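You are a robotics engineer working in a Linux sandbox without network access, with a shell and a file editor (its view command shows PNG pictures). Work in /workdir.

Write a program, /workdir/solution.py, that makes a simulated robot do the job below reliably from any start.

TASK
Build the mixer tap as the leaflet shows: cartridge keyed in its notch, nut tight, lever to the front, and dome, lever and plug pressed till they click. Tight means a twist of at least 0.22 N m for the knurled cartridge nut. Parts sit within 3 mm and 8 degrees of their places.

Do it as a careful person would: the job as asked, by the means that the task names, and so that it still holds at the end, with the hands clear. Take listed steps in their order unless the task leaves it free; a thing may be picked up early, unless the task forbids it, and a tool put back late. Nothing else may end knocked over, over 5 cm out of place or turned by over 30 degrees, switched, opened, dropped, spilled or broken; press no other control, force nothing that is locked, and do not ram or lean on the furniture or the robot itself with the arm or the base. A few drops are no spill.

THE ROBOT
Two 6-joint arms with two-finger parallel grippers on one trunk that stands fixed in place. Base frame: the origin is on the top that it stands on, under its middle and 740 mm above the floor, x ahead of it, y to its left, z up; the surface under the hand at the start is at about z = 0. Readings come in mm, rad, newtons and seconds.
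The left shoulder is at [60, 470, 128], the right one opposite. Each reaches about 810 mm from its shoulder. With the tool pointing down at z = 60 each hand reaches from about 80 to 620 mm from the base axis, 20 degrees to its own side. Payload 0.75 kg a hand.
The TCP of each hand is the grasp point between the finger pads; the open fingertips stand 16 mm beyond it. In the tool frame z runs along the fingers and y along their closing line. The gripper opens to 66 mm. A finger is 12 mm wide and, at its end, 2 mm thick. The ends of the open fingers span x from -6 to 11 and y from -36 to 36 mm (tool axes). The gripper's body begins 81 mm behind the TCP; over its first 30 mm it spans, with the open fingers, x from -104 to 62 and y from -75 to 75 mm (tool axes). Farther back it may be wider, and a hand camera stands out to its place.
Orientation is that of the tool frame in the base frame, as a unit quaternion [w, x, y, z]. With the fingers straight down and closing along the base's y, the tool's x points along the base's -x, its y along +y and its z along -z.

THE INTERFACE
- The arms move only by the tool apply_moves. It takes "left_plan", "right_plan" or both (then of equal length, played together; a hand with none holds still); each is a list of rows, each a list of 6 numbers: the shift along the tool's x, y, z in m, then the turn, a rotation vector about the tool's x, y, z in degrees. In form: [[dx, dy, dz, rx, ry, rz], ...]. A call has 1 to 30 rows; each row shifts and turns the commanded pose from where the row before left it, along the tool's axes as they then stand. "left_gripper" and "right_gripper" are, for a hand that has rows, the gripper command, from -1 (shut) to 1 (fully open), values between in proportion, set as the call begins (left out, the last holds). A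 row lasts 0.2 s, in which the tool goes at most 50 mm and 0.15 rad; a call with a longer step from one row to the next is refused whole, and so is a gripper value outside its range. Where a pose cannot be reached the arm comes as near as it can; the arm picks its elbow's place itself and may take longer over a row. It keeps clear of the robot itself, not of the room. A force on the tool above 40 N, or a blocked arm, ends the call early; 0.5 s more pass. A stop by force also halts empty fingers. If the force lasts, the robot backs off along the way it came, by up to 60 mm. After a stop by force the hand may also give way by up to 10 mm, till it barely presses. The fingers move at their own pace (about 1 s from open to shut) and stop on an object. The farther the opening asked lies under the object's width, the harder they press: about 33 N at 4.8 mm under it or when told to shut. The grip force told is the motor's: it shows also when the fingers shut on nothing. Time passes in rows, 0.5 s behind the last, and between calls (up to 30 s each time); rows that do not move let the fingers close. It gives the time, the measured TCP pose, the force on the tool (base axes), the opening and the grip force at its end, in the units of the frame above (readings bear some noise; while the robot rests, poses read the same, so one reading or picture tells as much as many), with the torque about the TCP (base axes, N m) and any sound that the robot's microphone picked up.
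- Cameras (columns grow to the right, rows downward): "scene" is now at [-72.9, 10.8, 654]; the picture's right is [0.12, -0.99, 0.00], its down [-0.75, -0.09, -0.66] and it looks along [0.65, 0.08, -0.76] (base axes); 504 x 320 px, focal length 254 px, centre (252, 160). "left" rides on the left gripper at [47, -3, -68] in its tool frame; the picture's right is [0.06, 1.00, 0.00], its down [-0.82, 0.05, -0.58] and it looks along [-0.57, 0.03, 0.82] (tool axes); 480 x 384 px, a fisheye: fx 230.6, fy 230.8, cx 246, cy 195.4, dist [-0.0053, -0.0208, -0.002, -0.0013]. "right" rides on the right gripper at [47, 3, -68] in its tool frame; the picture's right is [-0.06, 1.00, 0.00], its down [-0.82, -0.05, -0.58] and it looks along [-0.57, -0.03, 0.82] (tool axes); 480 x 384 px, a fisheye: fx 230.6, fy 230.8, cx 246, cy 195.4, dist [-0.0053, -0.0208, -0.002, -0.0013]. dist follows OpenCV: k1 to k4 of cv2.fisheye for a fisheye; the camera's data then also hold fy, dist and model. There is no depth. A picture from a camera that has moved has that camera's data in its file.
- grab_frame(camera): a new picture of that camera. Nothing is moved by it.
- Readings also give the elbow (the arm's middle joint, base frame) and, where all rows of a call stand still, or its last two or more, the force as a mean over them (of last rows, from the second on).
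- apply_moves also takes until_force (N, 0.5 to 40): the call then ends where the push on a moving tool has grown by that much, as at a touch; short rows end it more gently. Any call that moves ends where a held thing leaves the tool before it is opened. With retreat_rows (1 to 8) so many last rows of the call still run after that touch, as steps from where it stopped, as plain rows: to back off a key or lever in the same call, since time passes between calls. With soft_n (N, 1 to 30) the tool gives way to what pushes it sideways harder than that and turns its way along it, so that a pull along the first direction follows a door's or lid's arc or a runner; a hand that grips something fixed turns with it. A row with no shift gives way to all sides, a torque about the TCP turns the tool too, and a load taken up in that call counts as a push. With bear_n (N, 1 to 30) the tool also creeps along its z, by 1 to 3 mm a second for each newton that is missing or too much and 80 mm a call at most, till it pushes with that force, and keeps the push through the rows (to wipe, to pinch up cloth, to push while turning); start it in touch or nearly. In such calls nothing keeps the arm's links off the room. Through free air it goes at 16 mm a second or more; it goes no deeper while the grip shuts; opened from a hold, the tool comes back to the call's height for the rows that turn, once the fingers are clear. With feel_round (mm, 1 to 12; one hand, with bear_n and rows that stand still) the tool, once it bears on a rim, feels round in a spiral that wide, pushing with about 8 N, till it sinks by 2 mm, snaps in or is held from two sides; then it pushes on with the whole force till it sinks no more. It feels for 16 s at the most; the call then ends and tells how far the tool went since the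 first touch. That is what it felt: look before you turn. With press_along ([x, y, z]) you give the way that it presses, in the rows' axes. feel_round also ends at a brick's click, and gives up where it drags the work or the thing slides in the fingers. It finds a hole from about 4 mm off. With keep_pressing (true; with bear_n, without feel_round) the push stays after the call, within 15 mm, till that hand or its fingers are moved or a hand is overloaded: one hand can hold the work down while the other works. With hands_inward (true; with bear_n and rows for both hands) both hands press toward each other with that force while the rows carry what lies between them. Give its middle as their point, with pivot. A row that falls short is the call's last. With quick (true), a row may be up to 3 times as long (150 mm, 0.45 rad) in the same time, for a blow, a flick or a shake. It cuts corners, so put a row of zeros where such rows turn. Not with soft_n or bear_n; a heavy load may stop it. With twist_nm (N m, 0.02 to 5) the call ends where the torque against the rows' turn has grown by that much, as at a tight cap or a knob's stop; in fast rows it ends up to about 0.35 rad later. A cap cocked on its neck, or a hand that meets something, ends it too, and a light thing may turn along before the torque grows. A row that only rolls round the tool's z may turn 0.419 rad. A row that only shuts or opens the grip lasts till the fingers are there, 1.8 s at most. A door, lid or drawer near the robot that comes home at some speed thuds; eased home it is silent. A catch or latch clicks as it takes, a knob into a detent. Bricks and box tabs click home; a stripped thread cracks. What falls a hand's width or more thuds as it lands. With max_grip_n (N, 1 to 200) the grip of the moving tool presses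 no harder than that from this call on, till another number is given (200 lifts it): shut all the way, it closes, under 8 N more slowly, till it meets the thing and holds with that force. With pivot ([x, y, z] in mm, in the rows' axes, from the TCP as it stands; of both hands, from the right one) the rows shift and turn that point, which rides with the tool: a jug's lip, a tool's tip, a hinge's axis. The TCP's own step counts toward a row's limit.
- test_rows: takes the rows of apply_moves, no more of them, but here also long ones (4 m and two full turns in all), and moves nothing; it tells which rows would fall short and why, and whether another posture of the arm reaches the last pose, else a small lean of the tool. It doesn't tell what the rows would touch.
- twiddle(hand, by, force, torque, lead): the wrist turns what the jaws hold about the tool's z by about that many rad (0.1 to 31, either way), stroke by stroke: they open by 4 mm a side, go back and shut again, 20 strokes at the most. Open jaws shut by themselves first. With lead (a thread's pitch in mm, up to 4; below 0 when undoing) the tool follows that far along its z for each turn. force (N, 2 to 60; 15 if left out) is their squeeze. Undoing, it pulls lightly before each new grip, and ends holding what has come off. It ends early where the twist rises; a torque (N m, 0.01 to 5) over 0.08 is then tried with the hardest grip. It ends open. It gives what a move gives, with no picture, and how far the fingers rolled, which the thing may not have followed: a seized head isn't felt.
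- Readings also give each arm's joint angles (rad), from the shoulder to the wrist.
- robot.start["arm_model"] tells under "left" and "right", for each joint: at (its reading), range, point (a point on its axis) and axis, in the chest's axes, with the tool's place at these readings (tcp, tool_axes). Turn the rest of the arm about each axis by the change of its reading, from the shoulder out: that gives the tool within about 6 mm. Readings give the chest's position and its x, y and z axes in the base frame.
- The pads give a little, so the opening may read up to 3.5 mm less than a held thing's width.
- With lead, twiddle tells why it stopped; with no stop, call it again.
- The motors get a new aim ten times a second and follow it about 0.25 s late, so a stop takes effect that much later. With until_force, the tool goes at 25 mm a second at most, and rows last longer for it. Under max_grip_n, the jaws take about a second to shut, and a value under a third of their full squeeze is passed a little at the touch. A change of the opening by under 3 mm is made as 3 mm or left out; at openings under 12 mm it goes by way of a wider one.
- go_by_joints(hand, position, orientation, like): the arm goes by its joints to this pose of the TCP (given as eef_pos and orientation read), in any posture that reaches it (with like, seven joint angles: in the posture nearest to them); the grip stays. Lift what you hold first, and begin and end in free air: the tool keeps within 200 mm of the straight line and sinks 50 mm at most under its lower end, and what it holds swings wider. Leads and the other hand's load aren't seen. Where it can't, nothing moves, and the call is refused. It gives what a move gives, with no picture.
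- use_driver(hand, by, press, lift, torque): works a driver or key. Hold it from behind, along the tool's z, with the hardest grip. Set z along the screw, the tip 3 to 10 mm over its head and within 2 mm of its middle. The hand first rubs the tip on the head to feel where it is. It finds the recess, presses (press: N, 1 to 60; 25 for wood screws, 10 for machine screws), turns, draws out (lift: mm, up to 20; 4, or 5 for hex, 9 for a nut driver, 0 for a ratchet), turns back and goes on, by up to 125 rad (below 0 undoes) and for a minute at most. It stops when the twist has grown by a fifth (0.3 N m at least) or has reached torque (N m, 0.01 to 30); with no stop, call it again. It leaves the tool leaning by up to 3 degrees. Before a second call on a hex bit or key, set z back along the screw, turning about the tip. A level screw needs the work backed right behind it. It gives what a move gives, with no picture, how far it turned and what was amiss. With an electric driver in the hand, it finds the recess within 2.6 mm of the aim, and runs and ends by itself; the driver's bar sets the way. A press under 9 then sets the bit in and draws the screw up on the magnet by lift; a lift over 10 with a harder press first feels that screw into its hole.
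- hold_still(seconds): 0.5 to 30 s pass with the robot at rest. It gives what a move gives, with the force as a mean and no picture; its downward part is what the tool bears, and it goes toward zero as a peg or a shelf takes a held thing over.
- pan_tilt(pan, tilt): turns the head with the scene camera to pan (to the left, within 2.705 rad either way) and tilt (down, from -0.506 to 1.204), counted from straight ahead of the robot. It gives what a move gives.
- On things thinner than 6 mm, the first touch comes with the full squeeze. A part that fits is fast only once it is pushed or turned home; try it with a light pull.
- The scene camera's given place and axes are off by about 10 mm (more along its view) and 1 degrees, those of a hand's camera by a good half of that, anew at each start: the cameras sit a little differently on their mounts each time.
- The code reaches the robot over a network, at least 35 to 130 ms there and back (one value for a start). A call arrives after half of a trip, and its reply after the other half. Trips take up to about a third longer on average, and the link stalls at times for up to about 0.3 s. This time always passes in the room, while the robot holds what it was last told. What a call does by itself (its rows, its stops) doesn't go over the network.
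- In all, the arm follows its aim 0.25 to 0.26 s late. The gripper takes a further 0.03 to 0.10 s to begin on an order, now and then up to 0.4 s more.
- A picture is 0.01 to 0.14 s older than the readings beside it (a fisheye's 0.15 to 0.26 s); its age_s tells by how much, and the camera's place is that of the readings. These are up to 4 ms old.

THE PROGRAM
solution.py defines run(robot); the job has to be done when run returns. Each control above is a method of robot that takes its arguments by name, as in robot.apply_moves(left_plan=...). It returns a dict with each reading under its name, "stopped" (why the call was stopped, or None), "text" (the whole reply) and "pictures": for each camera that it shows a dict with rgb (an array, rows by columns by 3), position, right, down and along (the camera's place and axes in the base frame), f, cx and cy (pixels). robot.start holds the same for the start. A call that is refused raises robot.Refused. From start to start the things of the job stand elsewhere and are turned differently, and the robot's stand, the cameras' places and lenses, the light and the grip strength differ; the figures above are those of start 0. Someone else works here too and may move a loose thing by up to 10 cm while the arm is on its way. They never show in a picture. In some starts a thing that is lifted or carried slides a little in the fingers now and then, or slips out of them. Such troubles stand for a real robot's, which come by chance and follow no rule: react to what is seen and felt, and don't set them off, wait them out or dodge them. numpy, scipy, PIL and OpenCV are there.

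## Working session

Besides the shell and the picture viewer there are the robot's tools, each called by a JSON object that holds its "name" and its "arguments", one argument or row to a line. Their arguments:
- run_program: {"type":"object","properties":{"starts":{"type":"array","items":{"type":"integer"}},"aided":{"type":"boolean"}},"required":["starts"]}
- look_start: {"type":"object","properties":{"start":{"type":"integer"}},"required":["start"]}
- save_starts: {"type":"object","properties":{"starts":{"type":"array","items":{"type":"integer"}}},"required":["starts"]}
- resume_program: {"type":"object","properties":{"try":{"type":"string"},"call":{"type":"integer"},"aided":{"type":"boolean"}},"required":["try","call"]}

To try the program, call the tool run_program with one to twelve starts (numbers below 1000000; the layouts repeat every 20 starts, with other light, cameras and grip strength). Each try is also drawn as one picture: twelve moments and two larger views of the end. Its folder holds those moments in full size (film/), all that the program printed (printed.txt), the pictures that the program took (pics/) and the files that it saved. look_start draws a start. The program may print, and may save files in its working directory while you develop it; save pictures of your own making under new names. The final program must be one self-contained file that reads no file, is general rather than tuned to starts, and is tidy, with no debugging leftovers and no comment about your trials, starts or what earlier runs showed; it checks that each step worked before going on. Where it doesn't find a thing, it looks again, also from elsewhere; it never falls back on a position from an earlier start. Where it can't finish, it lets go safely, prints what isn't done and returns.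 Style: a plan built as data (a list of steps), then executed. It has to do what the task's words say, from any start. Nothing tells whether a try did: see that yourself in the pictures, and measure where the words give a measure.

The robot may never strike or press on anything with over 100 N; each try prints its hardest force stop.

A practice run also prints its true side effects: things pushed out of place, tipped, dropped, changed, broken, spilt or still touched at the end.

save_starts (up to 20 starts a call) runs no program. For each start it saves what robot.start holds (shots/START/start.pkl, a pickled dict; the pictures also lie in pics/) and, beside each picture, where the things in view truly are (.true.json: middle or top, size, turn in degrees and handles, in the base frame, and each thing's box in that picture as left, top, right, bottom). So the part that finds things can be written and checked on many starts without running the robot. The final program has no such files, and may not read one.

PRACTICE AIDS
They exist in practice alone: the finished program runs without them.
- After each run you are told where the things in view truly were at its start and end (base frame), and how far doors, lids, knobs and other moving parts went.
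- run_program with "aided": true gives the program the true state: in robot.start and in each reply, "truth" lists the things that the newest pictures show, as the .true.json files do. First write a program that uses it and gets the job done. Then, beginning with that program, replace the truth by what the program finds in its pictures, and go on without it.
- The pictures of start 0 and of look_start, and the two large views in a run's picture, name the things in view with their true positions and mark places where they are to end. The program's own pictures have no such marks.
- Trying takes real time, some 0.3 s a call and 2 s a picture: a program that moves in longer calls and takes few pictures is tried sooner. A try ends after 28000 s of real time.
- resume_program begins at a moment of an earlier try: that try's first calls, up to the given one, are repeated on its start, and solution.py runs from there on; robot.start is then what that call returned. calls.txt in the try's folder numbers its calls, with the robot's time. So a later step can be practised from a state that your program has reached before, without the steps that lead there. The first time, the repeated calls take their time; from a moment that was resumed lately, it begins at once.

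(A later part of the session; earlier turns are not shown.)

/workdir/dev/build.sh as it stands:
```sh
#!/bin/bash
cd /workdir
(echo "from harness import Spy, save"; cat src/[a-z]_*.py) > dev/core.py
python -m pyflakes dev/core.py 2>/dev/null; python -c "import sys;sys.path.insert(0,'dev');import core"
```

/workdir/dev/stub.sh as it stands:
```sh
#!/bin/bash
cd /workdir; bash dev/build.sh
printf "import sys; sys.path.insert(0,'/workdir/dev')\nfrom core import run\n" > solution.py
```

```bash
cd /workdir; cat dev/sp.py; python dev/sp.py 03 04 05 2>&1 | awk '{print substr($0,1,170)}' | sort -k3 | head -90
```

```text
import re,glob,sys
for d in sorted(glob.glob('runs/04[0-9]_start*')+glob.glob('runs/03[4-9]_start*')):
    try: L=open(d+'/log.txt').read().split('\n')
    except: continue
    i=[k for k,l in enumerate(L) if 'plan spout' in l]
    if not i: continue
    k=i[0];out=[];f=None
    pl=L[k].split('] ',1)[1]
    for l in L[k+1:]:
        if 'CHECKPOINT' in l or 'TROUBLE' in l: end=l.split('] ',1)[1][:40];break
        if ' shut ' in l: f=l.split('shut')[1].split()[1]
        if '  hold ' in l:
            v=re.search(r'\[([^\]]*)\]',l.split('hold')[1]).group(1).split();out.append(round(float(v[4])))
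    print(d[5:],re.sub(r'room.*side','side',pl)[11:],'F',f,out,end)
041_start41 left cost 10 side 125 end 165 hand yaw -145 lean 15 F 28.4 [0, -3, -3, -5, -2, -1, 0, 0] CHECKPOINT step3 call 151
045_start58 left cost 10 side 125 end 165 hand yaw -146 lean 15 F 27.6 [1, -3, -5, 0, 0, -2, -1, 0] CHECKPOINT step3 call 146
047_start69 left cost 10 side 125 end 165 hand yaw -146 lean 15 F 33.0 [0, -4, -3, -3, -2, -2, 0, 0] CHECKPOINT step3 call 168
045_start55 left cost 14 side 125 end 165 hand yaw -146 lean 15 F 31.5 [0, -3, -2, 0, 0, 0, 0, 0] CHECKPOINT step3 call 416
047_start74 left cost 14 side 125 end 165 hand yaw -146 lean 20 F 33.4 [0, -2, -2, 0, 0, 0, 0, 1] CHECKPOINT step3 call 174
038_start15 left cost 16 side 125 end 165 hand yaw -146 lean 15 F 32.3 [1, -3, -1, 0, -1, 0, 0, 0] CHECKPOINT step3 call 134
045_start56 left cost 17 side 125 end 165 hand yaw -146 lean 20 F 30.2 [0, -4, -3, -4, 0, -1, 0, -1] CHECKPOINT step3 call 138
047_start76 left cost 18 side 125 end 165 hand yaw -146 lean 20 F 33.0 [1, -3, -1, -1, 0, -1, 0, 0] CHECKPOINT step3 call 135
045_start54 left cost 19 side 125 end 165 hand yaw -146 lean 15 F 32.5 [0, -3, -2, 0, 0, 0, 0, 0] CHECKPOINT step3 call 171
046_start64 left cost 19 side 125 end 165 hand yaw -146 lean 20 F 27.7 [0, -3, -3, -1, -1, -2, 0, -1] CHECKPOINT step3 call 165
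039_start27 left cost 19 side 125 end 165 hand yaw -146 lean 20 F 33.5 [1, -2, -3, -1, 0, 0, 0, 0] CHECKPOINT step3 call 169
037_start4 left cost 20 side 125 end 165 hand yaw -146 lean 20 F 32.8 [0, -4, -4, -2, -1] TROUBLE spout dropped on purpose
041_start50 left cost 20 side 125 end 165 hand yaw -146 lean 20 F 32.8 [1, -3, -4, -3, 0, 0, 0, -1, -2] CHECKPOINT step3 call 237
036_start4 left cost 20 side 125 end 165 hand yaw -146 lean 20 F 33.0 [0, -3, -4, -4, 0] TROUBLE spout a pose is out of reach
036_start16 left cost 21 side 125 end 165 hand yaw -146 lean 20 F 33.2 [0, -1, -2, -1, -2, -1, 0, 0, -1, 0, 0] TROUBLE white ring the white ring is no 
041_start47 right cost 26 side -55 end 150 hand yaw 36 lean 35 F 32.7 [1, 0, 0, 0, 0, -1, 0, 1] CHECKPOINT step3 call 185
047_start75 right cost 27 side -55 end 150 hand yaw 36 lean 35 F 29.8 [0, 1, 0, 0, 0, -1, 0, 1] CHECKPOINT step3 call 142
038_start14 right cost 27 side -55 end 150 hand yaw 36 lean 35 F 32.5 [0, 0, 0, 0, 0, -2, 0, 2] CHECKPOINT step3 call 177
049_start84 right cost 27 side -55 end 150 hand yaw 37 lean 35 F 32.7 [0, 0, 0, 0, 0, -2, 0, 0] CHECKPOINT step3 call 223
038_start10 left cost 27 side 125 end 165 hand yaw -146 lean 20 F 32.6 [0, -3, -1, 0, -1, 0, 0, 0] CHECKPOINT step3 call 152
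047_start70 right cost 28 side -55 end 150 hand yaw 36 lean 35 F 27.2 [-1, 0, 0, 0, 0, -1, 0, 2] CHECKPOINT step3 call 142
046_start67 left cost 28 side 125 end 165 hand yaw -146 lean 20 F 32.8 [1, -4, -2, 0, 0, 0, 0, 0] CHECKPOINT step3 call 144
036_start6 left cost 3 side 125 end 165 hand yaw 22 lean 15 F 32.8 [0, -6, -8, 0, 0] TROUBLE spout the spout has slipped out 
041_start44 right cost 31 side -55 end 150 hand yaw 37 lean 35 F 32.4 [0, 1, 0, 0, 0, -1, 0, 0] CHECKPOINT step3 call 137
041_start46 left cost 4 side 125 end 165 hand yaw 21 lean 15 F 27.8 [0, -5, -3, -1, 0, 0, 0, -1] CHECKPOINT step3 call 158
045_start57 left cost 4 side 125 end 165 hand yaw 22 lean 15 F 32.7 [1, -2, -10, -4, 0, 0, 0, 0] CHECKPOINT step3 call 144
039_start37 left cost 4 side 125 end 165 hand yaw 22 lean 15 F 33.3 [0, -1, -9, -6, 0, 0, 0, 0] CHECKPOINT step3 call 161
049_start77 left cost 4 side 125 end 165 hand yaw 22 lean 15 F 33.3 [0, -2, -7, 0, 0] TROUBLE spout dropped on purpose
046_start66 left cost 5 side 125 end 165 hand yaw 21 lean 15 F 33.2 [0, -6, -11, 0, 0, 0, 0, 0] CHECKPOINT step3 call 141
046_start61 left cost 6 side 125 end 165 hand yaw -145 lean 15 F 24.6 [0, -4, -4, -5, -10] TROUBLE spout a pose is out of reach
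045_start60 left cost 6 side 125 end 165 hand yaw -145 lean 15 F 25.9 [1, -3, -4, -5, -2, -4, -1, -1] CHECKPOINT step3 call 139
049_start81 left cost 6 side 125 end 165 hand yaw -145 lean 15 F 26.6 [1, -3, -3, -4, -6, -1, 0, 0] CHECKPOINT step3 call 243
036_start1 left cost 6 side 125 end 165 hand yaw -145 lean 15 F 32.0 [0, -4, -3, -4, -7, -1, 0, -1] TROUBLE white ring the white ring is no 
046_start65 left cost 6 side 125 end 165 hand yaw -145 lean 15 F 32.2 [1, -4, -3, -1, 0, -1, 0, -1] CHECKPOINT step3 call 138
037_start1 left cost 6 side 125 end 165 hand yaw -145 lean 15 F 32.9 [1, -3, -5, -4, -1] TROUBLE spout dropped on purpose
047_start71 left cost 6 side 125 end 165 hand yaw -146 lean 15 F 27.0 [0, -4, -2, -7, -1, -2, 0, -3] CHECKPOINT step3 call 211
039_start23 left cost 6 side 125 end 165 hand yaw -146 lean 15 F 27.5 [0, -2, -3, -2, 0, -1, 0, -1] CHECKPOINT step3 call 134
034_start5 left cost 6 side 125 end 165 hand yaw -146 lean 15 F 29.2 [0, -3, -3, -5, -5] TROUBLE spout dropped on purpose
045_start59 left cost 6 side 125 end 165 hand yaw -146 lean 15 F 29.7 [0, -3, -4, -2, -1, -1, 0, -1] CHECKPOINT step3 call 270
046_start68 left cost 6 side 125 end 165 hand yaw -146 lean 15 F 30.5 [0, -4, -5, -6, -1, 0, -1, 1] CHECKPOINT step3 call 134
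046_start62 left cost 6 side 125 end 165 hand yaw -146 lean 15 F 32.7 [1, -4, -2, 0, 0, 0, 0, -1, -2] CHECKPOINT step3 call 140
041_start51 left cost 6 side 125 end 165 hand yaw -146 lean 15 F 32.9 [0, -2, -2, -4, -4, -4, 0, 0] CHECKPOINT step3 call 134
045_start49 left cost 6 side 125 end 165 hand yaw -146 lean 15 F 33.1 [0, -3, -2, 0, 0, -3, 0, 0] CHECKPOINT step3 call 144
049_start78 left cost 7 side 125 end 165 hand yaw -145 lean 15 F 32.4 [0, -2, 0, 0, 0] TROUBLE spout dropped on purpose
034_start8 left cost 7 side 125 end 165 hand yaw -145 lean 15 F 33.3 [1, -3, -4, -1, 0] TROUBLE spout dropped on purpose
041_start43 left cost 7 side 125 end 165 hand yaw -146 lean 15 F 24.7 [1, -3, -3, -6, -3, 0, 0, 0] CHECKPOINT step3 call 133
039_start18 left cost 7 side 125 end 165 hand yaw -146 lean 15 F 28.9 [1, -3, -5, -4, -4, -1, 0, 0] CHECKPOINT step3 call 206
046_start63 left cost 7 side 125 end 165 hand yaw -146 lean 15 F 30.6 [0, -1, -1, -5, -1, -18] TROUBLE spout a pose is out of reach
047_start73 left cost 7 side 125 end 165 hand yaw -146 lean 15 F 32.5 [0, -3, -4, -1, -1, -1, 0, 0] CHECKPOINT step3 call 148
049_start82 left cost 7 side 125 end 165 hand yaw -146 lean 15 F 32.5 [1, -3, -3, 0, 0, 0, 0, -1, 0] CHECKPOINT step3 call 178
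037_start0 left cost 7 side 125 end 165 hand yaw -146 lean 15 F 32.5 [2, -4, -4, -2, -2] TROUBLE spout dropped on purpose
039_start33 left cost 7 side 125 end 165 hand yaw -146 lean 15 F 32.7 [0, -3, -2, 0, -1, -2, 0, 0] CHECKPOINT step3 call 140
036_start0 left cost 7 side 125 end 165 hand yaw -146 lean 15 F 32.8 [0, -3, -5, -5, -2, -1, 0, 0] TROUBLE white ring the fingers met somet
041_start42 left cost 7 side 125 end 165 hand yaw -146 lean 15 F 33.1 [2, -3, -3, -3, -2, -2, -1, -1] CHECKPOINT step3 call 171
037_start12 left cost 7 side 125 end 180 hand yaw -145 lean 15 F 28.4 [1, -3, -3, -1, -1] TROUBLE spout dropped on purpose
045_start53 left cost 7 side 125 end 180 hand yaw -145 lean 15 F 29.8 [1, -3, -4, 0, 0, 0, 0, -1] CHECKPOINT step3 call 158
038_start13 left cost 7 side 125 end 180 hand yaw -145 lean 15 F 33.0 [2, -3, 0, 0, 0, 0, 0, -2] CHECKPOINT step3 call 135
036_start12 left cost 7 side 125 end 180 hand yaw -146 lean 15 F 28.4 [0, -3, -3, -1, 0, -2, 1, 0] TROUBLE white ring the white ring is no 
047_start72 left cost 7 side 125 end 180 hand yaw -146 lean 15 F 30.3 [1, -3, -3, -1, -1, -1, 0, 0] CHECKPOINT step3 call 144
045_start52 left cost 7 side 125 end 180 hand yaw -146 lean 15 F 32.1 [0, -1, -3, -3, -3, -4, 0, 0] CHECKPOINT step3 call 140
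049_start79 left cost 8 side 125 end 165 hand yaw -146 lean 15 F 28.4 [1, -4, -4, -8, -1] TROUBLE spout dropped on purpose
049_start80 left cost 8 side 125 end 165 hand yaw -146 lean 15 F 32.9 [0, -3, -4, -2, -1] TROUBLE spout the spout has slipped out 
041_start45 left cost 8 side 125 end 165 hand yaw -146 lean 15 F 32.9 [0, -4, -3, -5, -3, -1, 0, 0] CHECKPOINT step3 call 143
041_start48 left cost 9 side 125 end 165 hand yaw -146 lean 15 F 26.2 [0, -2, -4, -5, -9] TROUBLE spout a pose is out of reach
```

```bash
cd /workdir; bash dev/stub.sh; cat solution.py
```

```text
import sys; sys.path.insert(0,'/workdir/dev')
from core import run
```

{"name": "run_program", "arguments": {
  "starts": [124,136,121,137,125,130,128,126],
  "aided": true
}}

```text
start 124: the program ran to its end; ended at 918 s after 673 calls; force stops 0; side effects: none; picture: runs/053_start124/film.png
truly, at the start (base frame, mm): black base ring middle [245.0, 95.0, 26.0], turned -90.0 degrees; white slide ring middle [245.0, 190.0, 23.0], turned -90.0 degrees; white slide ring middle [330.0, 150.0, 23.0], turned -90.0 degrees; swivel spout middle [420.0, 137.0, 60.0], turned 90.0 degrees; blue tap cartridge middle [233.0, -144.0, 47.0], turned -167.0 degrees; knurled cartridge nut middle [245.0, -260.0, 22.0], turned -90.0 degrees; chrome dome middle [320.0, -158.0, 35.0], turned -52.0 degrees; tap lever middle [420.0, -143.0, 37.0], turned 0.0 degrees; red lever plug middle [335.0, -246.0, 19.0], turned 59.0 degrees; tap body middle [275.0, -40.0, 68.0], turned -90.0 degrees; tap parts board middle [330.0, -40.0, 28.0], turned -90.0 degrees; mixer tap leaflet middle [640.0, -5.0, 133.0], turned -88.0 degrees; folded blue t-shirt middle [391.0, -497.0, 29.0], turned -89.0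 degrees; folded blue t-shirt middle [397.0, -493.0, 9.0], turned -91.0 degrees; blue work t-shirt middle [378.0, 429.0, 54.0], its own corners (two of the hem, then the upper outer ends) [[467.0, 400.0, 2.0], [418.0, 418.0, 1.0], [481.0, 490.0, 16.0], [451.0, 472.0, 5.0]], the middle of its top edge [348.0, 434.0, 98.0], 10% lying open
truly, at the end (base frame, mm): black base ring middle [274.0, -40.0, 30.0], turned -95.0 degrees; white slide ring middle [275.0, -40.0, 95.0], turned -98.0 degrees; white slide ring middle [274.0, -39.0, 39.0], turned -95.0 degrees; swivel spout middle [274.0, -111.0, 84.0], turned -90.0 degrees; blue tap cartridge middle [273.0, -39.0, 126.0], turned -91.0 degrees; knurled cartridge nut middle [275.0, -40.0, 125.0], turned -86.0 degrees; chrome dome middle [275.0, -40.0, 122.0], turned -41.0 degrees; tap lever middle [237.0, -40.0, 167.0], turned -89.0 degrees; red lever plug middle [274.0, -39.0, 173.0], turned 78.0 degrees; blue work t-shirt middle [378.0, 429.0, 54.0], its own corners (two of the hem, then the upper outer ends) [[467.0, 400.0, 2.0], [418.0, 418.0, 1.0], [481.0, 490.0, 16.0], [451.0, 472.0, 5.0]], the middle of its top edge [348.0, 434.0, 98.0], 10% lying open; folded blue t-shirt middle [391.0, -497.0, 29.0], turned -89.0 degrees; folded blue t-shirt middle [397.0, -493.0, 9.0], turned -91.0 degrees; tap body middle [275.0, -40.0, 68.0], turned -90.0 degrees; tap parts board middle [330.0, -40.0, 28.0], turned -90.0 degrees
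spout: a pose is out of reach
spout: a pose is out of reach
dome: the dome is no longer where it was

start 136: the program ran to its end; ended at 790 s after 598 calls; force stops 0; side effects: none; picture: runs/053_start136/film.png
truly, at the start (base frame, mm): black base ring middle [245.0, 95.0, 26.0], turned -90.0 degrees; white slide ring middle [245.0, 190.0, 23.0], turned -90.0 degrees; white slide ring middle [330.0, 150.0, 23.0], turned -90.0 degrees; swivel spout middle [420.0, 137.0, 60.0], turned 90.0 degrees; blue tap cartridge middle [244.0, -166.0, 47.0], turned -55.0 degrees; knurled cartridge nut middle [245.0, -260.0, 22.0], turned -90.0 degrees; chrome dome middle [330.0, -175.0, 35.0], turned -90.0 degrees; tap lever middle [420.0, -125.0, 31.0], turned -159.0 degrees; red lever plug middle [324.0, -280.0, 19.0], turned 50.0 degrees; tap body middle [275.0, -40.0, 68.0], turned -90.0 degrees; tap parts board middle [330.0, -40.0, 28.0], turned -90.0 degrees; mixer tap leaflet middle [636.0, 37.0, 133.0], turned -82.0 degrees; folded blue t-shirt middle [391.0, -497.0, 29.0], turned -89.0 degrees; folded blue t-shirt middle [397.0, -493.0, 9.0], turned -91.0 degrees; blue work t-shirt middle [378.0, 429.0, 54.0], its own corners (two of the hem, then the upper outer ends) [[467.0, 399.0, 2.0], [418.0, 418.0, 1.0], [481.0, 490.0, 16.0], [451.0, 472.0, 5.0]], the middle of its top edge [348.0, 434.0, 98.0], 10% lying open
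truly, at the end (base frame, mm): black base ring middle [275.0, -40.0, 30.0], turned -101.0 degrees; white slide ring middle [276.0, -40.0, 95.0], turned -93.0 degrees; white slide ring middle [275.0, -40.0, 39.0], turned -71.0 degrees; swivel spout middle [274.0, -112.0, 84.0], turned -90.0 degrees; chrome dome middle [275.0, -40.0, 122.0], turned -77.0 degrees; tap lever middle [238.0, -40.0, 167.0], turned -91.0 degrees; red lever plug middle [275.0, -40.0, 173.0], turned 90.0 degrees; blue work t-shirt middle [378.0, 429.0, 54.0], its own corners (two of the hem, then the upper outer ends) [[467.0, 399.0, 2.0], [418.0, 418.0, 1.0], [481.0, 490.0, 16.0], [451.0, 472.0, 5.0]], the middle of its top edge [348.0, 434.0, 98.0], 10% lying open; folded blue t-shirt middle [391.0, -497.0, 29.0], turned -89.0 degrees; folded blue t-shirt middle [397.0, -493.0, 9.0], turned -91.0 degrees; tap body middle [275.0, -40.0, 68.0], turned -90.0 degrees; tap parts board middle [330.0, -40.0, 28.0], turned -90.0 degrees
lever: the lever has slipped out of the hand
plug: the plug is no longer where it was

start 121: the program ran to its end; ended at 654 s after 479 calls; force stops 0; side effects: none; picture: runs/053_start121/film.png
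truly, at the start (base frame, mm): black base ring middle [245.0, 145.0, 26.0], turned -90.0 degrees; white slide ring middle [245.0, 240.0, 23.0], turned -90.0 degrees; white slide ring middle [330.0, 200.0, 23.0], turned -90.0 degrees; swivel spout middle [420.0, 187.0, 60.0], turned 90.0 degrees; blue tap cartridge middle [244.0, -116.0, 47.0], turned -55.0 degrees; knurled cartridge nut middle [227.0, -204.0, 22.0], turned 39.0 degrees; chrome dome middle [330.0, -125.0, 35.0], turned -90.0 degrees; tap lever middle [420.0, -93.0, 37.0], turned 0.0 degrees; red lever plug middle [330.0, -215.0, 19.0], turned -90.0 degrees; tap body middle [275.0, 10.0, 68.0], turned -90.0 degrees; tap parts board middle [330.0, 10.0, 28.0], turned -90.0 degrees; mixer tap leaflet middle [602.0, 69.0, 133.0], turned -94.0 degrees; folded blue t-shirt middle [391.0, -447.0, 29.0], turned -89.0 degrees; folded blue t-shirt middle [397.0, -443.0, 9.0], turned -91.0 degrees; blue work t-shirt middle [378.0, 479.0, 54.0], its own corners (two of the hem, then the upper outer ends) [[467.0, 449.0, 2.0], [418.0, 468.0, 1.0], [481.0, 540.0, 16.0], [451.0, 522.0, 5.0]], the middle of its top edge [349.0, 484.0, 98.0], 10% lying open
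truly, at the end (base frame, mm): black base ring middle [274.0, 11.0, 30.0], turned -97.0 degrees; white slide ring middle [275.0, 10.0, 95.0], turned -82.0 degrees; white slide ring middle [275.0, 11.0, 39.0], turned -78.0 degrees; swivel spout middle [274.0, -61.0, 84.0], turned -90.0 degrees; chrome dome middle [275.0, 11.0, 122.0], turned -79.0 degrees; tap lever middle [237.0, 11.0, 167.0], turned -90.0 degrees; red lever plug middle [274.0, 11.0, 173.0], turned -67.0 degrees; blue work t-shirt middle [378.0, 479.0, 54.0], its own corners (two of the hem, then the upper outer ends) [[467.0, 449.0, 2.0], [418.0, 468.0, 1.0], [481.0, 540.0, 16.0], [451.0, 522.0, 5.0]], the middle of its top edge [349.0, 484.0, 98.0], 10% lying open; folded blue t-shirt middle [391.0, -447.0, 29.0], turned -89.0 degrees; folded blue t-shirt middle [397.0, -443.0, 9.0], turned -91.0 degrees; tap body middle [275.0, 11.0, 68.0], turned -90.0 degrees; tap parts board middle [330.0, 10.0, 28.0], turned -90.0 degrees

start 137: the program ran to its end; ended at 750 s after 559 calls; force stops 0; side effects: none; picture: runs/053_start137/film.png
truly, at the start (base frame, mm): black base ring middle [245.0, 145.0, 26.0], turned -90.0 degrees; white slide ring middle [245.0, 240.0, 23.0], turned -90.0 degrees; white slide ring middle [330.0, 200.0, 23.0], turned -90.0 degrees; swivel spout middle [434.0, 164.0, 57.0], turned -103.0 degrees; blue tap cartridge middle [244.0, -116.0, 47.0], turned -55.0 degrees; knurled cartridge nut middle [245.0, -210.0, 22.0], turned -90.0 degrees; chrome dome middle [348.0, -133.0, 35.0], turned -180.0 degrees; tap lever middle [420.0, -93.0, 37.0], turned 0.0 degrees; red lever plug middle [330.0, -215.0, 19.0], turned -90.0 degrees;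 tap body middle [275.0, 10.0, 68.0], turned -90.0 degrees; tap parts board middle [330.0, 10.0, 28.0], turned -90.0 degrees; folded blue t-shirt middle [391.0, -447.0, 29.0], turned -89.0 degrees; folded blue t-shirt middle [397.0, -443.0, 9.0], turned -91.0 degrees; mixer tap leaflet middle [613.0, -8.0, 133.0], turned -90.0 degrees
truly, at the end (base frame, mm): black base ring middle [275.0, 10.0, 30.0], turned -93.0 degrees; white slide ring middle [276.0, 10.0, 95.0], turned -91.0 degrees; white slide ring middle [275.0, 11.0, 39.0], turned -92.0 degrees; swivel spout middle [274.0, -61.0, 84.0], turned -90.0 degrees; chrome dome middle [275.0, 11.0, 122.0], turned -172.0 degrees; tap lever middle [238.0, 10.0, 167.0], turned -88.0 degrees; red lever plug middle [275.0, 11.0, 173.0], turned -64.0 degrees; blue work t-shirt middle [378.0, 479.0, 54.0], its own corners (two of the hem, then the upper outer ends) [[467.0, 449.0, 2.0], [418.0, 468.0, 1.0], [481.0, 540.0, 16.0], [451.0, 522.0, 5.0]], the middle of its top edge [349.0, 484.0, 98.0], 10% lying open; folded blue t-shirt middle [391.0, -447.0, 29.0], turned -89.0 degrees; folded blue t-shirt middle [397.0, -443.0, 9.0], turned -91.0 degrees; tap body middle [275.0, 11.0, 68.0], turned -90.0 degrees; tap parts board middle [330.0, 10.0, 28.0], turned -90.0 degrees
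nut: the nut is no longer where it was

start 125: the program ran to its end; ended at 711 s after 519 calls; force stops 0; side effects: none; picture: runs/053_start125/film.png
truly, at the start (base frame, mm): black base ring middle [245.0, 145.0, 26.0], turned -90.0 degrees; white slide ring middle [245.0, 240.0, 23.0], turned -90.0 degrees; white slide ring middle [330.0, 200.0, 23.0], turned -90.0 degrees; swivel spout middle [420.0, 187.0, 60.0], turned 90.0 degrees; blue tap cartridge middle [244.0, -116.0, 47.0], turned -55.0 degrees; knurled cartridge nut middle [245.0, -210.0, 22.0], turned -90.0 degrees; chrome dome middle [324.0, -143.0, 35.0], turned -7.0 degrees; tap lever middle [420.0, -93.0, 37.0], turned 0.0 degrees; red lever plug middle [330.0, -215.0, 19.0], turned -90.0 degrees; tap body middle [275.0, 10.0, 68.0], turned -90.0 degrees; tap parts board middle [330.0, 10.0, 28.0], turned -90.0 degrees; folded blue t-shirt middle [391.0, -447.0, 29.0], turned -89.0 degrees; mixer tap leaflet middle [641.0, 40.0, 133.0], turned -84.0 degrees; folded blue t-shirt middle [397.0, -443.0, 9.0], turned -91.0 degrees; blue work t-shirt middle [378.0, 479.0, 54.0], its own corners (two of the hem, then the upper outer ends) [[467.0, 449.0, 2.0], [418.0, 468.0, 1.0], [481.0, 540.0, 16.0], [451.0, 522.0, 5.0]], the middle of its top edge [349.0, 484.0, 98.0], 10% lying open
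truly, at the end (base frame, mm): black base ring middle [275.0, 11.0, 30.0], turned -95.0 degrees; white slide ring middle [276.0, 10.0, 95.0], turned -93.0 degrees; white slide ring middle [275.0, 11.0, 39.0], turned -95.0 degrees; swivel spout middle [274.0, -61.0, 84.0], turned -90.0 degrees; chrome dome middle [275.0, 11.0, 122.0], turned 10.0 degrees; tap lever middle [238.0, 11.0, 167.0], turned -90.0 degrees; red lever plug middle [275.0, 11.0, 173.0], turned -67.0 degrees; blue work t-shirt middle [378.0, 479.0, 54.0], its own corners (two of the hem, then the upper outer ends) [[467.0, 449.0, 2.0], [418.0, 468.0, 1.0], [481.0, 540.0, 16.0], [451.0, 522.0, 5.0]], the middle of its top edge [349.0, 484.0, 98.0], 10% lying open; folded blue t-shirt middle [391.0, -447.0, 29.0], turned -89.0 degrees; folded blue t-shirt middle [397.0, -443.0, 9.0], turned -91.0 degrees; tap body middle [275.0, 11.0, 68.0], turned -90.0 degrees; tap parts board middle [330.0, 10.0, 28.0], turned -90.0 degrees

start 130: the program ran to its end; ended at 1672 s after 1040 calls; force stops 0; side effects: none; picture: runs/053_start130/film.png
truly, at the start (base frame, mm): black base ring middle [245.0, 95.0, 26.0], turned -90.0 degrees; white slide ring middle [245.0, 190.0, 23.0], turned -90.0 degrees; white slide ring middle [330.0, 150.0, 23.0], turned -90.0 degrees; swivel spout middle [420.0, 137.0, 60.0], turned 90.0 degrees; blue tap cartridge middle [226.0, -174.0, 47.0], turned 144.0 degrees; knurled cartridge nut middle [245.0, -260.0, 22.0], turned -90.0 degrees; chrome dome middle [330.0, -175.0, 35.0], turned -90.0 degrees; tap lever middle [420.0, -143.0, 37.0], turned 0.0 degrees; red lever plug middle [330.0, -265.0, 19.0], turned -90.0 degrees; tap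 body middle [275.0, -40.0, 68.0], turned -90.0 degrees; tap parts board middle [330.0, -40.0, 28.0], turned -90.0 degrees; folded blue t-shirt middle [391.0, -497.0, 29.0], turned -89.0 degrees; mixer tap leaflet middle [650.0, 31.0, 133.0], turned -89.0 degrees; folded blue t-shirt middle [397.0, -493.0, 9.0], turned -91.0 degrees; blue work t-shirt middle [378.0, 429.0, 54.0], its own corners (two of the hem, then the upper outer ends) [[467.0, 400.0, 2.0], [418.0, 418.0, 1.0], [481.0, 490.0, 16.0], [451.0, 472.0, 5.0]], the middle of its top edge [348.0, 434.0, 98.0], 10% lying open
truly, at the end (base frame, mm): black base ring middle [275.0, -40.0, 30.0], turned -98.0 degrees; white slide ring middle [275.0, -41.0, 95.0], turned -111.0 degrees; white slide ring middle [275.0, -40.0, 39.0], turned -98.0 degrees; swivel spout middle [274.0, -112.0, 84.0], turned -90.0 degrees; blue tap cartridge middle [273.0, -40.0, 126.0], turned -90.0 degrees; knurled cartridge nut middle [275.0, -41.0, 125.0], turned -88.0 degrees; chrome dome middle [275.0, -41.0, 122.0], turned -70.0 degrees; tap lever middle [238.0, -41.0, 167.0], turned -89.0 degrees; red lever plug middle [275.0, -40.0, 173.0], turned -58.0 degrees; blue work t-shirt middle [378.0, 429.0, 54.0], its own corners (two of the hem, then the upper outer ends) [[467.0, 400.0, 2.0], [418.0, 418.0, 1.0], [481.0, 490.0, 16.0], [451.0, 472.0, 5.0]], the middle of its top edge [348.0, 434.0, 98.0], 10% lying open; folded blue t-shirt middle [391.0, -497.0, 29.0], turned -89.0 degrees; folded blue t-shirt middle [397.0, -493.0, 9.0], turned -91.0 degrees; tap body middle [275.0, -41.0, 68.0], turned -90.0 degrees; tap parts board middle [329.0, -41.0, 28.0], turned -90.0 degrees
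spout: the spout has slipped out of the hand
spout: the spout has slipped out of the hand
spout: the spout has rolled away
cartridge: the cartridge has slipped out of the hand

start 128: the program ran to its end; ended at 704 s after 526 calls; force stops 0; side effects: none; picture: runs/053_start128/film.png
truly, at the start (base frame, mm): black base ring middle [245.0, 145.0, 26.0], turned -90.0 degrees; white slide ring middle [245.0, 240.0, 23.0], turned -90.0 degrees; white slide ring middle [330.0, 200.0, 23.0], turned -90.0 degrees; swivel spout middle [420.0, 187.0, 60.0], turned 90.0 degrees; blue tap cartridge middle [244.0, -116.0, 47.0], turned -55.0 degrees; knurled cartridge nut middle [256.0, -194.0, 22.0], turned -73.0 degrees; chrome dome middle [330.0, -125.0, 35.0], turned -90.0 degrees; tap lever middle [420.0, -93.0, 37.0], turned 0.0 degrees; red lever plug middle [330.0, -215.0, 19.0], turned -90.0 degrees; tap body middle [275.0, 10.0, 68.0], turned -90.0 degrees; tap parts board middle [330.0, 10.0, 28.0], turned -90.0 degrees; mixer tap leaflet middle [582.0, 72.0, 133.0], turned -90.0 degrees; folded blue t-shirt middle [391.0, -447.0, 29.0], turned -89.0 degrees; folded blue t-shirt middle [397.0, -443.0, 9.0], turned -91.0 degrees; blue work t-shirt middle [378.0, 479.0, 54.0], its own corners (two of the hem, then the upper outer ends) [[467.0, 449.0, 2.0], [418.0, 468.0, 1.0], [481.0, 540.0, 16.0], [451.0, 522.0, 5.0]], the middle of its top edge [349.0, 484.0, 98.0], 10% lying open
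truly, at the end (base frame, mm): black base ring middle [276.0, 9.0, 30.0], turned -93.0 degrees; white slide ring middle [276.0, 10.0, 95.0], turned -97.0 degrees; white slide ring middle [276.0, 9.0, 39.0], turned -93.0 degrees; swivel spout middle [274.0, -62.0, 84.0], turned -91.0 degrees; chrome dome middle [275.0, 10.0, 122.0], turned -82.0 degrees; tap lever middle [238.0, 13.0, 167.0], turned -94.0 degrees; red lever plug middle [275.0, 10.0, 173.0], turned -70.0 degrees; blue work t-shirt middle [378.0, 479.0, 54.0], its own corners (two of the hem, then the upper outer ends) [[467.0, 449.0, 2.0], [418.0, 468.0, 1.0], [481.0, 540.0, 16.0], [451.0, 522.0, 5.0]], the middle of its top edge [349.0, 484.0, 98.0], 10% lying open; folded blue t-shirt middle [391.0, -447.0, 29.0], turned -89.0 degrees; folded blue t-shirt middle [397.0, -443.0, 9.0], turned -91.0 degrees; tap body middle [275.0, 10.0, 68.0], turned -90.0 degrees; tap parts board middle [330.0, 10.0, 28.0], turned -90.0 degrees

start 126: the program ran to its end; ended at 699 s after 502 calls; force stops 0; side effects: none; picture: runs/053_start126/film.png
truly, at the start (base frame, mm): black base ring middle [245.0, 145.0, 26.0], turned -90.0 degrees; white slide ring middle [245.0, 240.0, 23.0], turned -90.0 degrees; white slide ring middle [330.0, 200.0, 23.0], turned -90.0 degrees; swivel spout middle [425.0, 219.0, 52.0], turned -103.0 degrees; blue tap cartridge middle [244.0, -116.0, 47.0], turned -55.0 degrees; knurled cartridge nut middle [252.0, -218.0, 22.0], turned -166.0 degrees; chrome dome middle [330.0, -125.0, 35.0], turned -90.0 degrees; tap lever middle [420.0, -93.0, 38.0], turned 0.0 degrees; red lever plug middle [330.0, -215.0, 19.0], turned -90.0 degrees; tap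 body middle [275.0, 10.0, 68.0], turned -90.0 degrees; tap parts board middle [330.0, 10.0, 28.0], turned -90.0 degrees; mixer tap leaflet middle [615.0, -27.0, 133.0], turned -92.0 degrees; folded blue t-shirt middle [391.0, -447.0, 29.0], turned -89.0 degrees; folded blue t-shirt middle [397.0, -443.0, 9.0], turned -91.0 degrees; blue work t-shirt middle [378.0, 479.0, 54.0], its own corners (two of the hem, then the upper outer ends) [[467.0, 449.0, 2.0], [418.0, 468.0, 1.0], [481.0, 540.0, 16.0], [451.0, 522.0, 5.0]], the middle of its top edge [349.0, 484.0, 98.0], 10% lying open
truly, at the end (base frame, mm): black base ring middle [275.0, 9.0, 30.0], turned -92.0 degrees; white slide ring middle [275.0, 9.0, 95.0], turned -77.0 degrees; white slide ring middle [275.0, 9.0, 39.0], turned -91.0 degrees; swivel spout middle [274.0, -62.0, 84.0], turned -91.0 degrees; blue tap cartridge middle [273.0, 10.0, 126.0], turned -90.0 degrees; knurled cartridge nut middle [275.0, 9.0, 125.0], turned -160.0 degrees; chrome dome middle [275.0, 9.0, 122.0], turned -78.0 degrees; tap lever middle [238.0, 10.0, 167.0], turned -90.0 degrees; red lever plug middle [275.0, 10.0, 173.0], turned -67.0 degrees; blue work t-shirt middle [378.0, 479.0, 54.0], its own corners (two of the hem, then the upper outer ends) [[467.0, 449.0, 2.0], [418.0, 468.0, 1.0], [481.0, 540.0, 16.0], [451.0, 522.0, 5.0]], the middle of its top edge [349.0, 484.0, 98.0], 10% lying open; folded blue t-shirt middle [391.0, -447.0, 29.0], turned -89.0 degrees; folded blue t-shirt middle [397.0, -443.0, 9.0], turned -91.0 degrees; tap body middle [275.0, 9.0, 68.0], turned -90.0 degrees; tap parts board middle [330.0, 10.0, 28.0], turned -90.0 degrees
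```

```bash
cd /workdir; python dev/sp.py | grep '^05' ; sed -i "s/glob.glob('runs\/04\[0-9\]_start\*')+glob.glob('runs\/03\[4-9\]_start\*')/sum((glob.glob('runs\/'+a+'*') for a in sys.argv[1:]),[])/" dev/sp.py; python dev/sp.py 053; awk '/CHECKPOINT step2/,/CHECKPOINT step3/' runs/053_start124/log.txt | grep -E "plan|hold |TROUBLE|put down|turn up|shut|study" | grep -v "look " | cut -c1-220 | head -60
```

```text
053_start121 left cost 15 side 125 end 165 hand yaw -146 lean 15 F 31.0 [0, -3, -3, 0, 0, 0, 0, -2] CHECKPOINT step3 call 160
053_start124 left cost 31 side 125 end 165 hand yaw -146 lean 20 F 32.1 [0, -4, -2, -4, -7] TROUBLE spout a pose is out of reach ['f
053_start125 left cost 13 side 125 end 165 hand yaw -146 lean 25 F 32.3 [0, -4, -5, -5, 0, 0, 0, 0] CHECKPOINT step3 call 132
053_start126 left cost 10 side 125 end 165 hand yaw 21 lean 20 F 32.4 [0, -8, -6, 0, 0, 0, 0, -1] CHECKPOINT step3 call 163
053_start128 left cost 16 side -125 end 150 hand yaw -34 lean 15 F 32.7 [1, -2, 0, 0, -2, 0, 0, 0] CHECKPOINT step3 call 154
053_start130 right cost 20 side -55 end 150 hand yaw 37 lean 35 F 32.7 [0, 0, 0, 0, 0] TROUBLE spout the spout has slipped out 
053_start136 right cost 28 side -55 end 150 hand yaw 36 lean 35 F 31.1 [0, 1, 1, 0, 2, -3, 0, 1] CHECKPOINT step3 call 155
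053_start137 left cost 7 side 55 end 195 hand yaw -47 lean 20 F 32.4 [0, 3, 12, 0, 0, 1, 0, 0] CHECKPOINT step3 call 158
[107 137s] plan spout left cost 31 room [10.39  5.17 38.38] side 125 end 165 hand yaw -146 lean 20
[117 150s]    shut 56.8 32.1 [ 0.35 -0.1   0.51  0.63  0.6  -0.54]
[118 150s]    hold 56.8 [ 0.09  0.2  -0.06 -0.08  0.28 -0.14] 71 0.68 0.66 tilt 2.1 | ERR [-0.9 -0.   2.1] tilt 2 dyaw 1
[120 151s]    hold 56.8 [-2.32  0.17  0.99 -0.7  -3.53 -0.39] 66 0.62 0.6 tilt 3.5 | ERR [-0.7  0.3  2.6] tilt 4 dyaw 0
[122 153s]    hold 56.8 [-1.48  0.09  0.68 -0.24 -2.14 -0.13] 64 0.56 0.55 tilt 2.3 | ERR [-0.8  0.2  2.4] tilt 2 dyaw 1
[124 154s]    hold 56.5 [-2.7   0.53  0.36 -1.73 -4.05 -0.63] 69 0.58 0.57 tilt 4.1 | ERR [-1.2  0.6  3. ] tilt 5 dyaw -0
[126 156s]    hold 56.0 [-4.08  0.49  0.78 -0.83 -7.03 -2.03] 72 0.58 0.57 tilt 6.7 | ERR [-0.2  0.5  3.1] tilt 8 dyaw -0
[126 156s] TROUBLE spout a pose is out of reach ['fit', 'attempt', 'put_on', 'travel', 'route']
[126 156s]    put down spout [157.4  205.72  21.78] tilt 20 lean 20
[129 162s]    hold 55.7 [-2.92  0.01  0.3   0.01 -4.26 -1.13] 82 0.63 0.61 tilt 22.3 | ERR [-1.6  0.4  1.4] tilt 22 dyaw 0
[177 242s]    study spout 3 [149.43 205.66  45.68] tilt 21 [ 0.68 20.61  0.68 20.61  0.68 20.6 ] True | ERR [-0.1  0.5  0.1] tilt 20 dyaw -0
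[177 242s] plan spout left cost 32 room [29.06  5.17 27.42] side 125 end 165 hand yaw -94 lean 20
[187 260s]    shut 56.8 33.6 [-0.06 -0.53  0.48  0.36 -0.22 -0.22]
[188 260s]    hold 56.8 [-0.51 -0.19 -0.01  0.11  0.18 -0.03] 65 0.61 0.59 tilt 20.1 | ERR [-1.   2.1  1.4] tilt 20 dyaw -0
[190 263s]    hold 56.0 [ -8.96   1.2    1.81  -2.32 -14.98  -1.  ] 67 0.56 0.55 tilt 14.5 | ERR [0.1 4.9 1.4] tilt 14 dyaw -2
[192 265s]    hold 56.0 [-0.28  0.33  0.47  0.08  0.24 -1.22] 72 0.6 0.58 tilt 1.0 | ERR [-0.6  2.   1.4] tilt 1 dyaw -1
[194 266s]    hold 56.0 [-0.12  0.05  0.01  0.1  -0.05 -1.25] 81 0.68 0.66 tilt 1.2 | ERR [-0.4  0.3  1.3] tilt 1 dyaw -0
[196 267s]    hold 56.0 [-0.01 -0.04 -0.    0.11 -0.09 -0.03] 82 0.69 0.67 tilt 1.2 | ERR [-0.4  0.4  2.3] tilt 1 dyaw -0
[196 267s] TROUBLE spout a pose is out of reach ['fit', 'attempt', 'put_on', 'travel', 'route']
[196 267s]    put down spout [157.4  205.72  21.78] tilt 20 lean 22
[199 271s]    hold 56.0 [-0.03  0.01 -0.08 -0.13 -0.15 -0.24] 72 0.6 0.58 tilt 20.3 | ERR [-1.2  0.9  2.2] tilt 21 dyaw 0
[245 347s]    study spout 3 [150.49 208.22  45.05] tilt 20 [ 0.67 20.33  0.67 20.33  0.67 20.33] True | ERR [-0.5  0.4 -0.2] tilt 20 dyaw 0
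[245 347s] plan spout left cost 36 room [22.41  4.39 28.03] side 55 end 195 hand yaw -162 lean 30
[256 368s]    shut 56.5 32.7 [-0.02  0.34  0.97 -0.03 -0.12  0.43]
[257 368s]    hold 56.5 [ 0.2   0.33 -0.14 -0.06  0.05  0.05] 52 0.61 0.59 tilt 20.2 | ERR [-0.1 -0.7  1.5] tilt 20 dyaw 0
[259 370s]    hold 56.3 [13.31 -0.28 -1.12  0.86 25.65  0.79] 33 0.44 0.42 tilt 25.8 | ERR [ -2.2  -3.1 -16.2] tilt 12 dyaw -1
[261 372s]    hold 56.3 [ -6.49   1.32  -2.79  -1.55 -11.64   1.13] 61 0.65 0.63 tilt 13.8 | ERR [-1.6 -3.3 -1.3] tilt 12 dyaw 1
[263 373s]    hold 56.3 [ 0.03  0.31 -0.22 -0.4   0.33 -0.2 ] 65 0.69 0.66 tilt 0.3 | ERR [-2.4 -3.2 -1. ] tilt 2 dyaw 3
[265 375s]    hold 56.3 [ 0.14  0.26 -0.08 -0.03  0.52  0.16] 62 0.67 0.65 tilt 0.5 | ERR [-2.3 -3.7 -0.9] tilt 2 dyaw 2
[267 379s]    hold 55.7 [ 3.26 -0.54 -4.98 -0.37  6.76 -1.19] 42 0.66 0.63 tilt 7.0 | ERR [ 1.4 -6.2 -2.3] tilt 7 dyaw 5
[270 381s]    hold 55.7 [ 0.62 -0.16  0.88  1.38  1.67  2.23] 31 0.63 0.59 tilt 1.8 | ERR [-0.8 -4.3 -4.1] tilt 1 dyaw 3
[275 386s]    hold 55.7 [ 0.05  0.07 -0.26 -0.28  0.06  0.42] 36 0.69 0.65 tilt 0.4 | ERR [-1.3 -3.7 -3. ] tilt 2 dyaw 3
[282 392s]    hold 55.7 [ 0.14  0.15 -1.29  1.5   0.78  0.3 ] 37 0.74 0.7 tilt 1.3 | ERR [ 0.4 -2.  -2.3] tilt 1 dyaw 2
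[289 399s]    hold 55.7 [ 1.1  -0.3  -0.87  1.01  1.87 -0.25] 35 0.65 0.62 tilt 2.1 | ERR [ 0.3 -1.7 -2.2] tilt 1 dyaw 2
```

```bash
cd /workdir; awk '/CHECKPOINT step2/,/CHECKPOINT step3/' runs/053_start130/log.txt | grep -E "plan|hold |TROUBLE|put down|turn up|shut|study" | grep -v "look " | cut -c1-200 | head -70
```

```text
[94 126s] plan spout right cost 20 room [10.54  5.07 37.4 ] side -55 end 150 hand yaw 37 lean 35
[111 150s]    shut 55.9 32.7 [-1.15  0.59  2.58  0.12  0.15 -0.24]
[112 150s]    hold 55.9 [-0.47  0.36  0.27  0.18 -0.24 -0.23] 57 0.66 0.64 tilt 3.2 | ERR [ 4.   0.7 -1.9] tilt 2 dyaw -3
[114 152s]    hold 55.9 [ 0.01  0.04 -0.1   0.03  0.39 -0.04] 49 0.64 0.62 tilt 0.9 | ERR [ 4.3  1.2 -0.8] tilt 1 dyaw -3
[116 153s]    hold 55.9 [-0.   -0.03 -0.03  0.    0.05 -0.  ] 49 0.64 0.62 tilt 0.9 | ERR [ 4.   1.  -0.5] tilt 0 dyaw -3
[118 154s]    hold 55.9 [ 0.04 -0.04  0.07  0.01  0.14 -0.  ] 48 0.64 0.62 tilt 1.0 | ERR [ 3.9  0.8 -1.4] tilt 1 dyaw -3
[120 155s]    hold 55.9 [ 0.1  -0.12  0.03  0.06  0.37 -0.22] 54 0.66 0.63 tilt 1.1 | ERR [ 4.   1.2 -0.8] tilt 1 dyaw -3
[121 160s] TROUBLE spout the spout has slipped out of the hand ['fit', 'attempt', 'put_on', 'travel', 'route', 'follow', 'play']
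[196 296s]    study spout 3 [96.84 74.96 41.62] tilt 90 [ 0.61 89.59  0.61 89.58  0.61 89.58] True | ERR [-0.4  0.6  0.6] tilt 90 dyaw 0
[196 296s] turn up spout right cost 191 tilt 90 lean 29 room [23.33  2.99  5.69]
[210 327s]    shut 56.6 32.4 [-0.41 -0.18  0.4  -0.51  0.27 -0.19]
[211 327s]    hold 56.6 [-0.31  0.03  1.22 -0.02 -0.82 -0.55] 81 0.67 0.65 tilt 89.5 | ERR [0.3 0.  0.7] tilt 90 dyaw 0
[213 328s]    hold 56.4 [ 0.1  -0.09  0.07 -0.31  0.88  0.02] 88 0.72 0.7 tilt 90.9 | ERR [ 0.2 -0.2  0.9] tilt 91 dyaw 1
[215 330s]    hold 56.4 [ 0.15  0.16 -0.09  0.08  0.05  0.1 ] 91 0.74 0.72 tilt 91.7 | ERR [-0.3 -0.4  0.4] tilt 92 dyaw 1
[217 331s]    hold 56.4 [-0.24  0.04  0.22  1.27 -0.12  0.13] 82 0.67 0.66 tilt 92.5 | ERR [ 0.3  0.2 -1.2] tilt 93 dyaw 0
[219 332s]    hold 56.4 [-0.06  0.7  -0.49  0.13  0.73  0.95] 77 0.64 0.62 tilt 94.1 | ERR [ 0.2 -0.1 -1.5] tilt 93 dyaw -0
[219 332s]    put down spout [ 12.52 173.63  54.35] tilt 34 lean 66
[222 340s]    hold 55.7 [ 0.47 -0.39  4.73 -2.98 15.82  0.39] 62 0.41 0.4 tilt 48.4 | ERR [-4.2  7.2  2.5] tilt 56 dyaw -7
[222 340s]    put down spout [ 38.35 132.5   40.6 ] tilt 90 lean 39
[226 352s]    hold 55.7 [-0.59 -0.41 -7.23 -3.09  7.96  0.4 ] 103 0.64 0.63 tilt 96.3 | ERR [-0.6  1.3  0.4] tilt 97 dyaw 0
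[226 352s]    put down spout [ 38.35 132.5   40.6 ] tilt 90 lean 42
[229 358s]    hold 55.7 [-0.38  0.2  -0.11  0.06  0.53  0.23] 96 0.59 0.58 tilt 90.5 | ERR [-0.1  1.1  1.6] tilt 90 dyaw 0
[242 383s]    study spout 3 [ 62.1  121.56  41.32] tilt 89 [ 0.64 89.43  0.64 89.41  0.64 89.3 ] True | ERR [0.1 1.3 0.5] tilt 90 dyaw 0
[242 383s] turn up spout right cost 117 tilt 89 lean 39 room [4.7  3.08 9.01]
[259 418s]    shut 56.6 32.9 [-0.52  0.18 -1.01 -0.27  0.11  0.08]
[260 418s]    hold 56.6 [-0.13  0.18 -0.43  0.46 -0.2   0.25] 90 0.56 0.55 tilt 91.1 | ERR [ 1.  -0.3  1.1] tilt 90 dyaw -0
[262 419s]    hold 56.4 [ 0.94 -0.11  0.33  0.67  1.69 -0.6 ] 94 0.6 0.59 tilt 89.4 | ERR [ 0.8 -0.3  4.6] tilt 89 dyaw -0
[264 420s]    hold 55.7 [ 0.91 -0.32  1.01 -0.85  0.25  0.94] 92 0.59 0.58 tilt 89.1 | ERR [1.1 0.4 5.6] tilt 89 dyaw -1
[265 422s] TROUBLE spout the spout has slipped out of the hand ['fit', 'attempt', 'fetch', 'turn_up', 'take', 'go', 'follow', 'play']
[344 573s]    study spout 3 [ 67.2  124.48  40.71] tilt 89 [ 0.66 89.34  0.66 89.35  0.66 89.32] True | ERR [0.6 1.9 0.1] tilt 90 dyaw 1
[344 573s] turn up spout right cost 111 tilt 89 lean 39 room [9.79 1.16 7.99]
[356 601s]    shut 56.6 32.6 [ 0.1  -1.56  0.81  0.11 -0.55 -0.03]
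[357 601s]    hold 56.6 [-0.37  0.52  0.41 -0.01 -0.02  0.03] 90 0.68 0.66 tilt 89.8 | ERR [ 0.2 -0.   1.3] tilt 90 dyaw 0
[359 603s]    hold 56.6 [-0.07  0.13 -0.14  1.1  -2.59 -0.17] 80 0.6 0.59 tilt 92.4 | ERR [ 0.4 -0.3  3.6] tilt 93 dyaw -0
[361 604s]    hold 56.1 [-0.18 -0.16 -0.19  0.09 -4.06  1.04] 80 0.61 0.6 tilt 96.6 | ERR [ 0.3 -0.4  4.1] tilt 97 dyaw -1
[363 605s]    hold 55.9 [-0.15  0.03 -0.44 -0.74 -2.99  0.38] 77 0.57 0.56 tilt 99.5 | ERR [ 1.  -0.1  4.7] tilt 100 dyaw -0
[365 606s]    hold 55.9 [ 0.03  0.01 -0.18  0.44 -1.49 -0.28] 76 0.58 0.57 tilt 101.0 | ERR [1.6 0.2 6. ] tilt 101 dyaw -1
[365 606s]    put down spout [125.69 200.75  30.15] tilt 26 lean 47
[369 619s]    hold 55.7 [-0.6  -0.83  3.79 -2.59 -9.54  1.52] 64 0.45 0.44 tilt 33.7 | ERR [-2.5  1.1  1. ] tilt 36 dyaw 2
[369 619s]    put down spout [155.58 198.22  41.3 ] tilt 31 lean 49
[371 622s]    hold 55.7 [ 0.31  0.73 -4.72 -2.3  -2.19 -0.49] 93 0.65 0.64 tilt 34.1 | ERR [-0.8 -0.1  1.1] tilt 35 dyaw 1
[384 647s]    study spout 3 [158.9  189.13  74.81] tilt 90 [ 0.25 90.38  0.23 90.53  0.22 89.38] True | ERR [ 29.5 -34.1  -0.7] tilt 90 dyaw -75
[384 647s] TROUBLE spout the spout has rolled away ['fit', 'attempt', 'fetch', 'turn_up']
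[425 738s]    study spout 3 [-16.85 -11.94 126.11] tilt 58 [ 0.23 57.88  0.23 70.88  0.22 69.16] True | ERR [-137.5 -320.   163.2] tilt 90 dyaw 74
[465 825s]    study spout 3 [37.93 -3.57 55.88] tilt 80 [ 0.33 79.96  0.31 80.4   0.29 76.2 ] True | ERR [ -83.8 -328.1   81.7] tilt 90 dyaw 114
[474 867s]    study spout 3 [175.11 242.22  41.22] tilt 89 [ 0.62 89.19  0.62 89.16  0.62 89.23] True | ERR [ 0.   0.6 -0.4] tilt 90 dyaw 1
[474 867s] turn up spout left cost 193 tilt 89 lean 11 room [20.22 23.8  44.14]
[485 889s]    shut 49.7 32.7 [ 0.2  -0.26  0.49  0.25  0.5  -0.03]
[486 889s]    hold 49.7 [ 0.11  0.56 -0.03  0.07 -0.31 -0.11] 67 0.7 0.68 tilt 89.4 | ERR [-0.4 -0.4 -1.2] tilt 90 dyaw 0
[488 890s]    hold 49.7 [ 0.18  0.05 -0.21 -0.22  0.51  0.02] 65 0.68 0.66 tilt 89.4 | ERR [-0.4  0.  -0.9] tilt 90 dyaw 1
[490 892s]    hold 49.7 [ 0.04 -0.05 -0.49 -0.56 -0.13  0.01] 63 0.67 0.65 tilt 89.6 | ERR [-0.2 -0.2 -0.6] tilt 89 dyaw 1
[492 893s]    hold 49.7 [-0.04  0.13 -0.08 -0.34 -0.09  0.04] 61 0.65 0.63 tilt 90.0 | ERR [-0.1 -0.1 -1.5] tilt 89 dyaw 1
[494 894s]    hold 49.7 [ 0.09  0.13  0.09  0.02  0.3  -0.55] 72 0.76 0.74 tilt 89.7 | ERR [-0.3 -0.2 -1.2] tilt 89 dyaw 0
[494 894s]    put down spout [150.  215.   40.6] tilt 90 lean 1
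[497 901s]    hold 49.7 [ 0.05 -0.3   0.33  0.7   0.02  0.49] 66 0.7 0.68 tilt 89.0 | ERR [-0.4  0.7 -0. ] tilt 89 dyaw 0
[508 918s]    study spout 3 [148.78 241.3   41.33] tilt 89 [ 0.65 89.43  0.58 89.88  0.58 89.87] True | ERR [0.3 1.3 0.5] tilt 90 dyaw 1
[508 918s] turn up spout left cost 128 tilt 89 lean 39 room [0.59 1.16 8.73]
[518 938s]    shut 56.1 32.6 [ 0.51  0.44  1.92 -0.39  0.39 -0.74]
[519 938s]    hold 56.1 [-0.29  0.45 -0.12 -0.13 -0.   -0.15] 77 0.63 0.62 tilt 90.0 | ERR [-0.2  1.7  1.4] tilt 90 dyaw -0
[521 939s]    hold 56.1 [-0.04  0.03 -0.31 -1.19 -2.34  0.71] 75 0.61 0.59 tilt 91.8 | ERR [0.7 1.8 1.5] tilt 92 dyaw -0
[523 940s]    hold 55.9 [-0.17  0.08 -0.65 -1.94 -4.79  0.68] 72 0.59 0.58 tilt 95.7 | ERR [-0.1  0.7  1. ] tilt 96 dyaw 1
[525 941s]    hold 55.9 [ 0.06 -0.14  0.03 -0.07 -0.76  0.36] 73 0.6 0.59 tilt 96.1 | ERR [-0.4  1.   0.1] tilt 97 dyaw -0
[527 942s]    hold 55.9 [-0.02 -0.09 -0.23  0.33  0.01  0.16] 77 0.63 0.62 tilt 95.8 | ERR [-0.6  1.5  1. ] tilt 96 dyaw 0
[527 942s]    put down spout [155.91 200.69  31.78] tilt 26 lean 43
[530 951s]    hold 55.9 [ 0.15  0.28  0.17 -0.12 -0.01 -0.19] 85 0.69 0.67 tilt 26.1 | ERR [0.2 0.5 1.5] tilt 26 dyaw -0
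[541 968s]    study spout 3 [149.96 210.54  46.37] tilt 24 [ 0.74 24.19  0.74 24.2   0.74 24.2 ] True | ERR [0.6 0.5 0.1] tilt 24 dyaw 0
[541 968s] plan spout left cost 52 room [12.48  5.17 31.44] side 125 end 180 hand yaw -92 lean 20
[551 987s]    shut 56.8 33.2 [-1.05 -0.47  0.69  0.12  0.07  0.26]
[552 987s]    hold 56.8 [ 0.12  0.2  -0.61 -0.06 -0.1  -0.22] 71 0.69 0.67 tilt 24.1 | ERR [-0.2  1.9  0.7] tilt 24 dyaw -0
[554 990s]    hold 55.9 [ -6.96   1.09   2.    -1.86 -11.86  -0.79] 68 0.57 0.56 tilt 11.6 | ERR [1.4 4.1 0.5] tilt 11 dyaw -2
```

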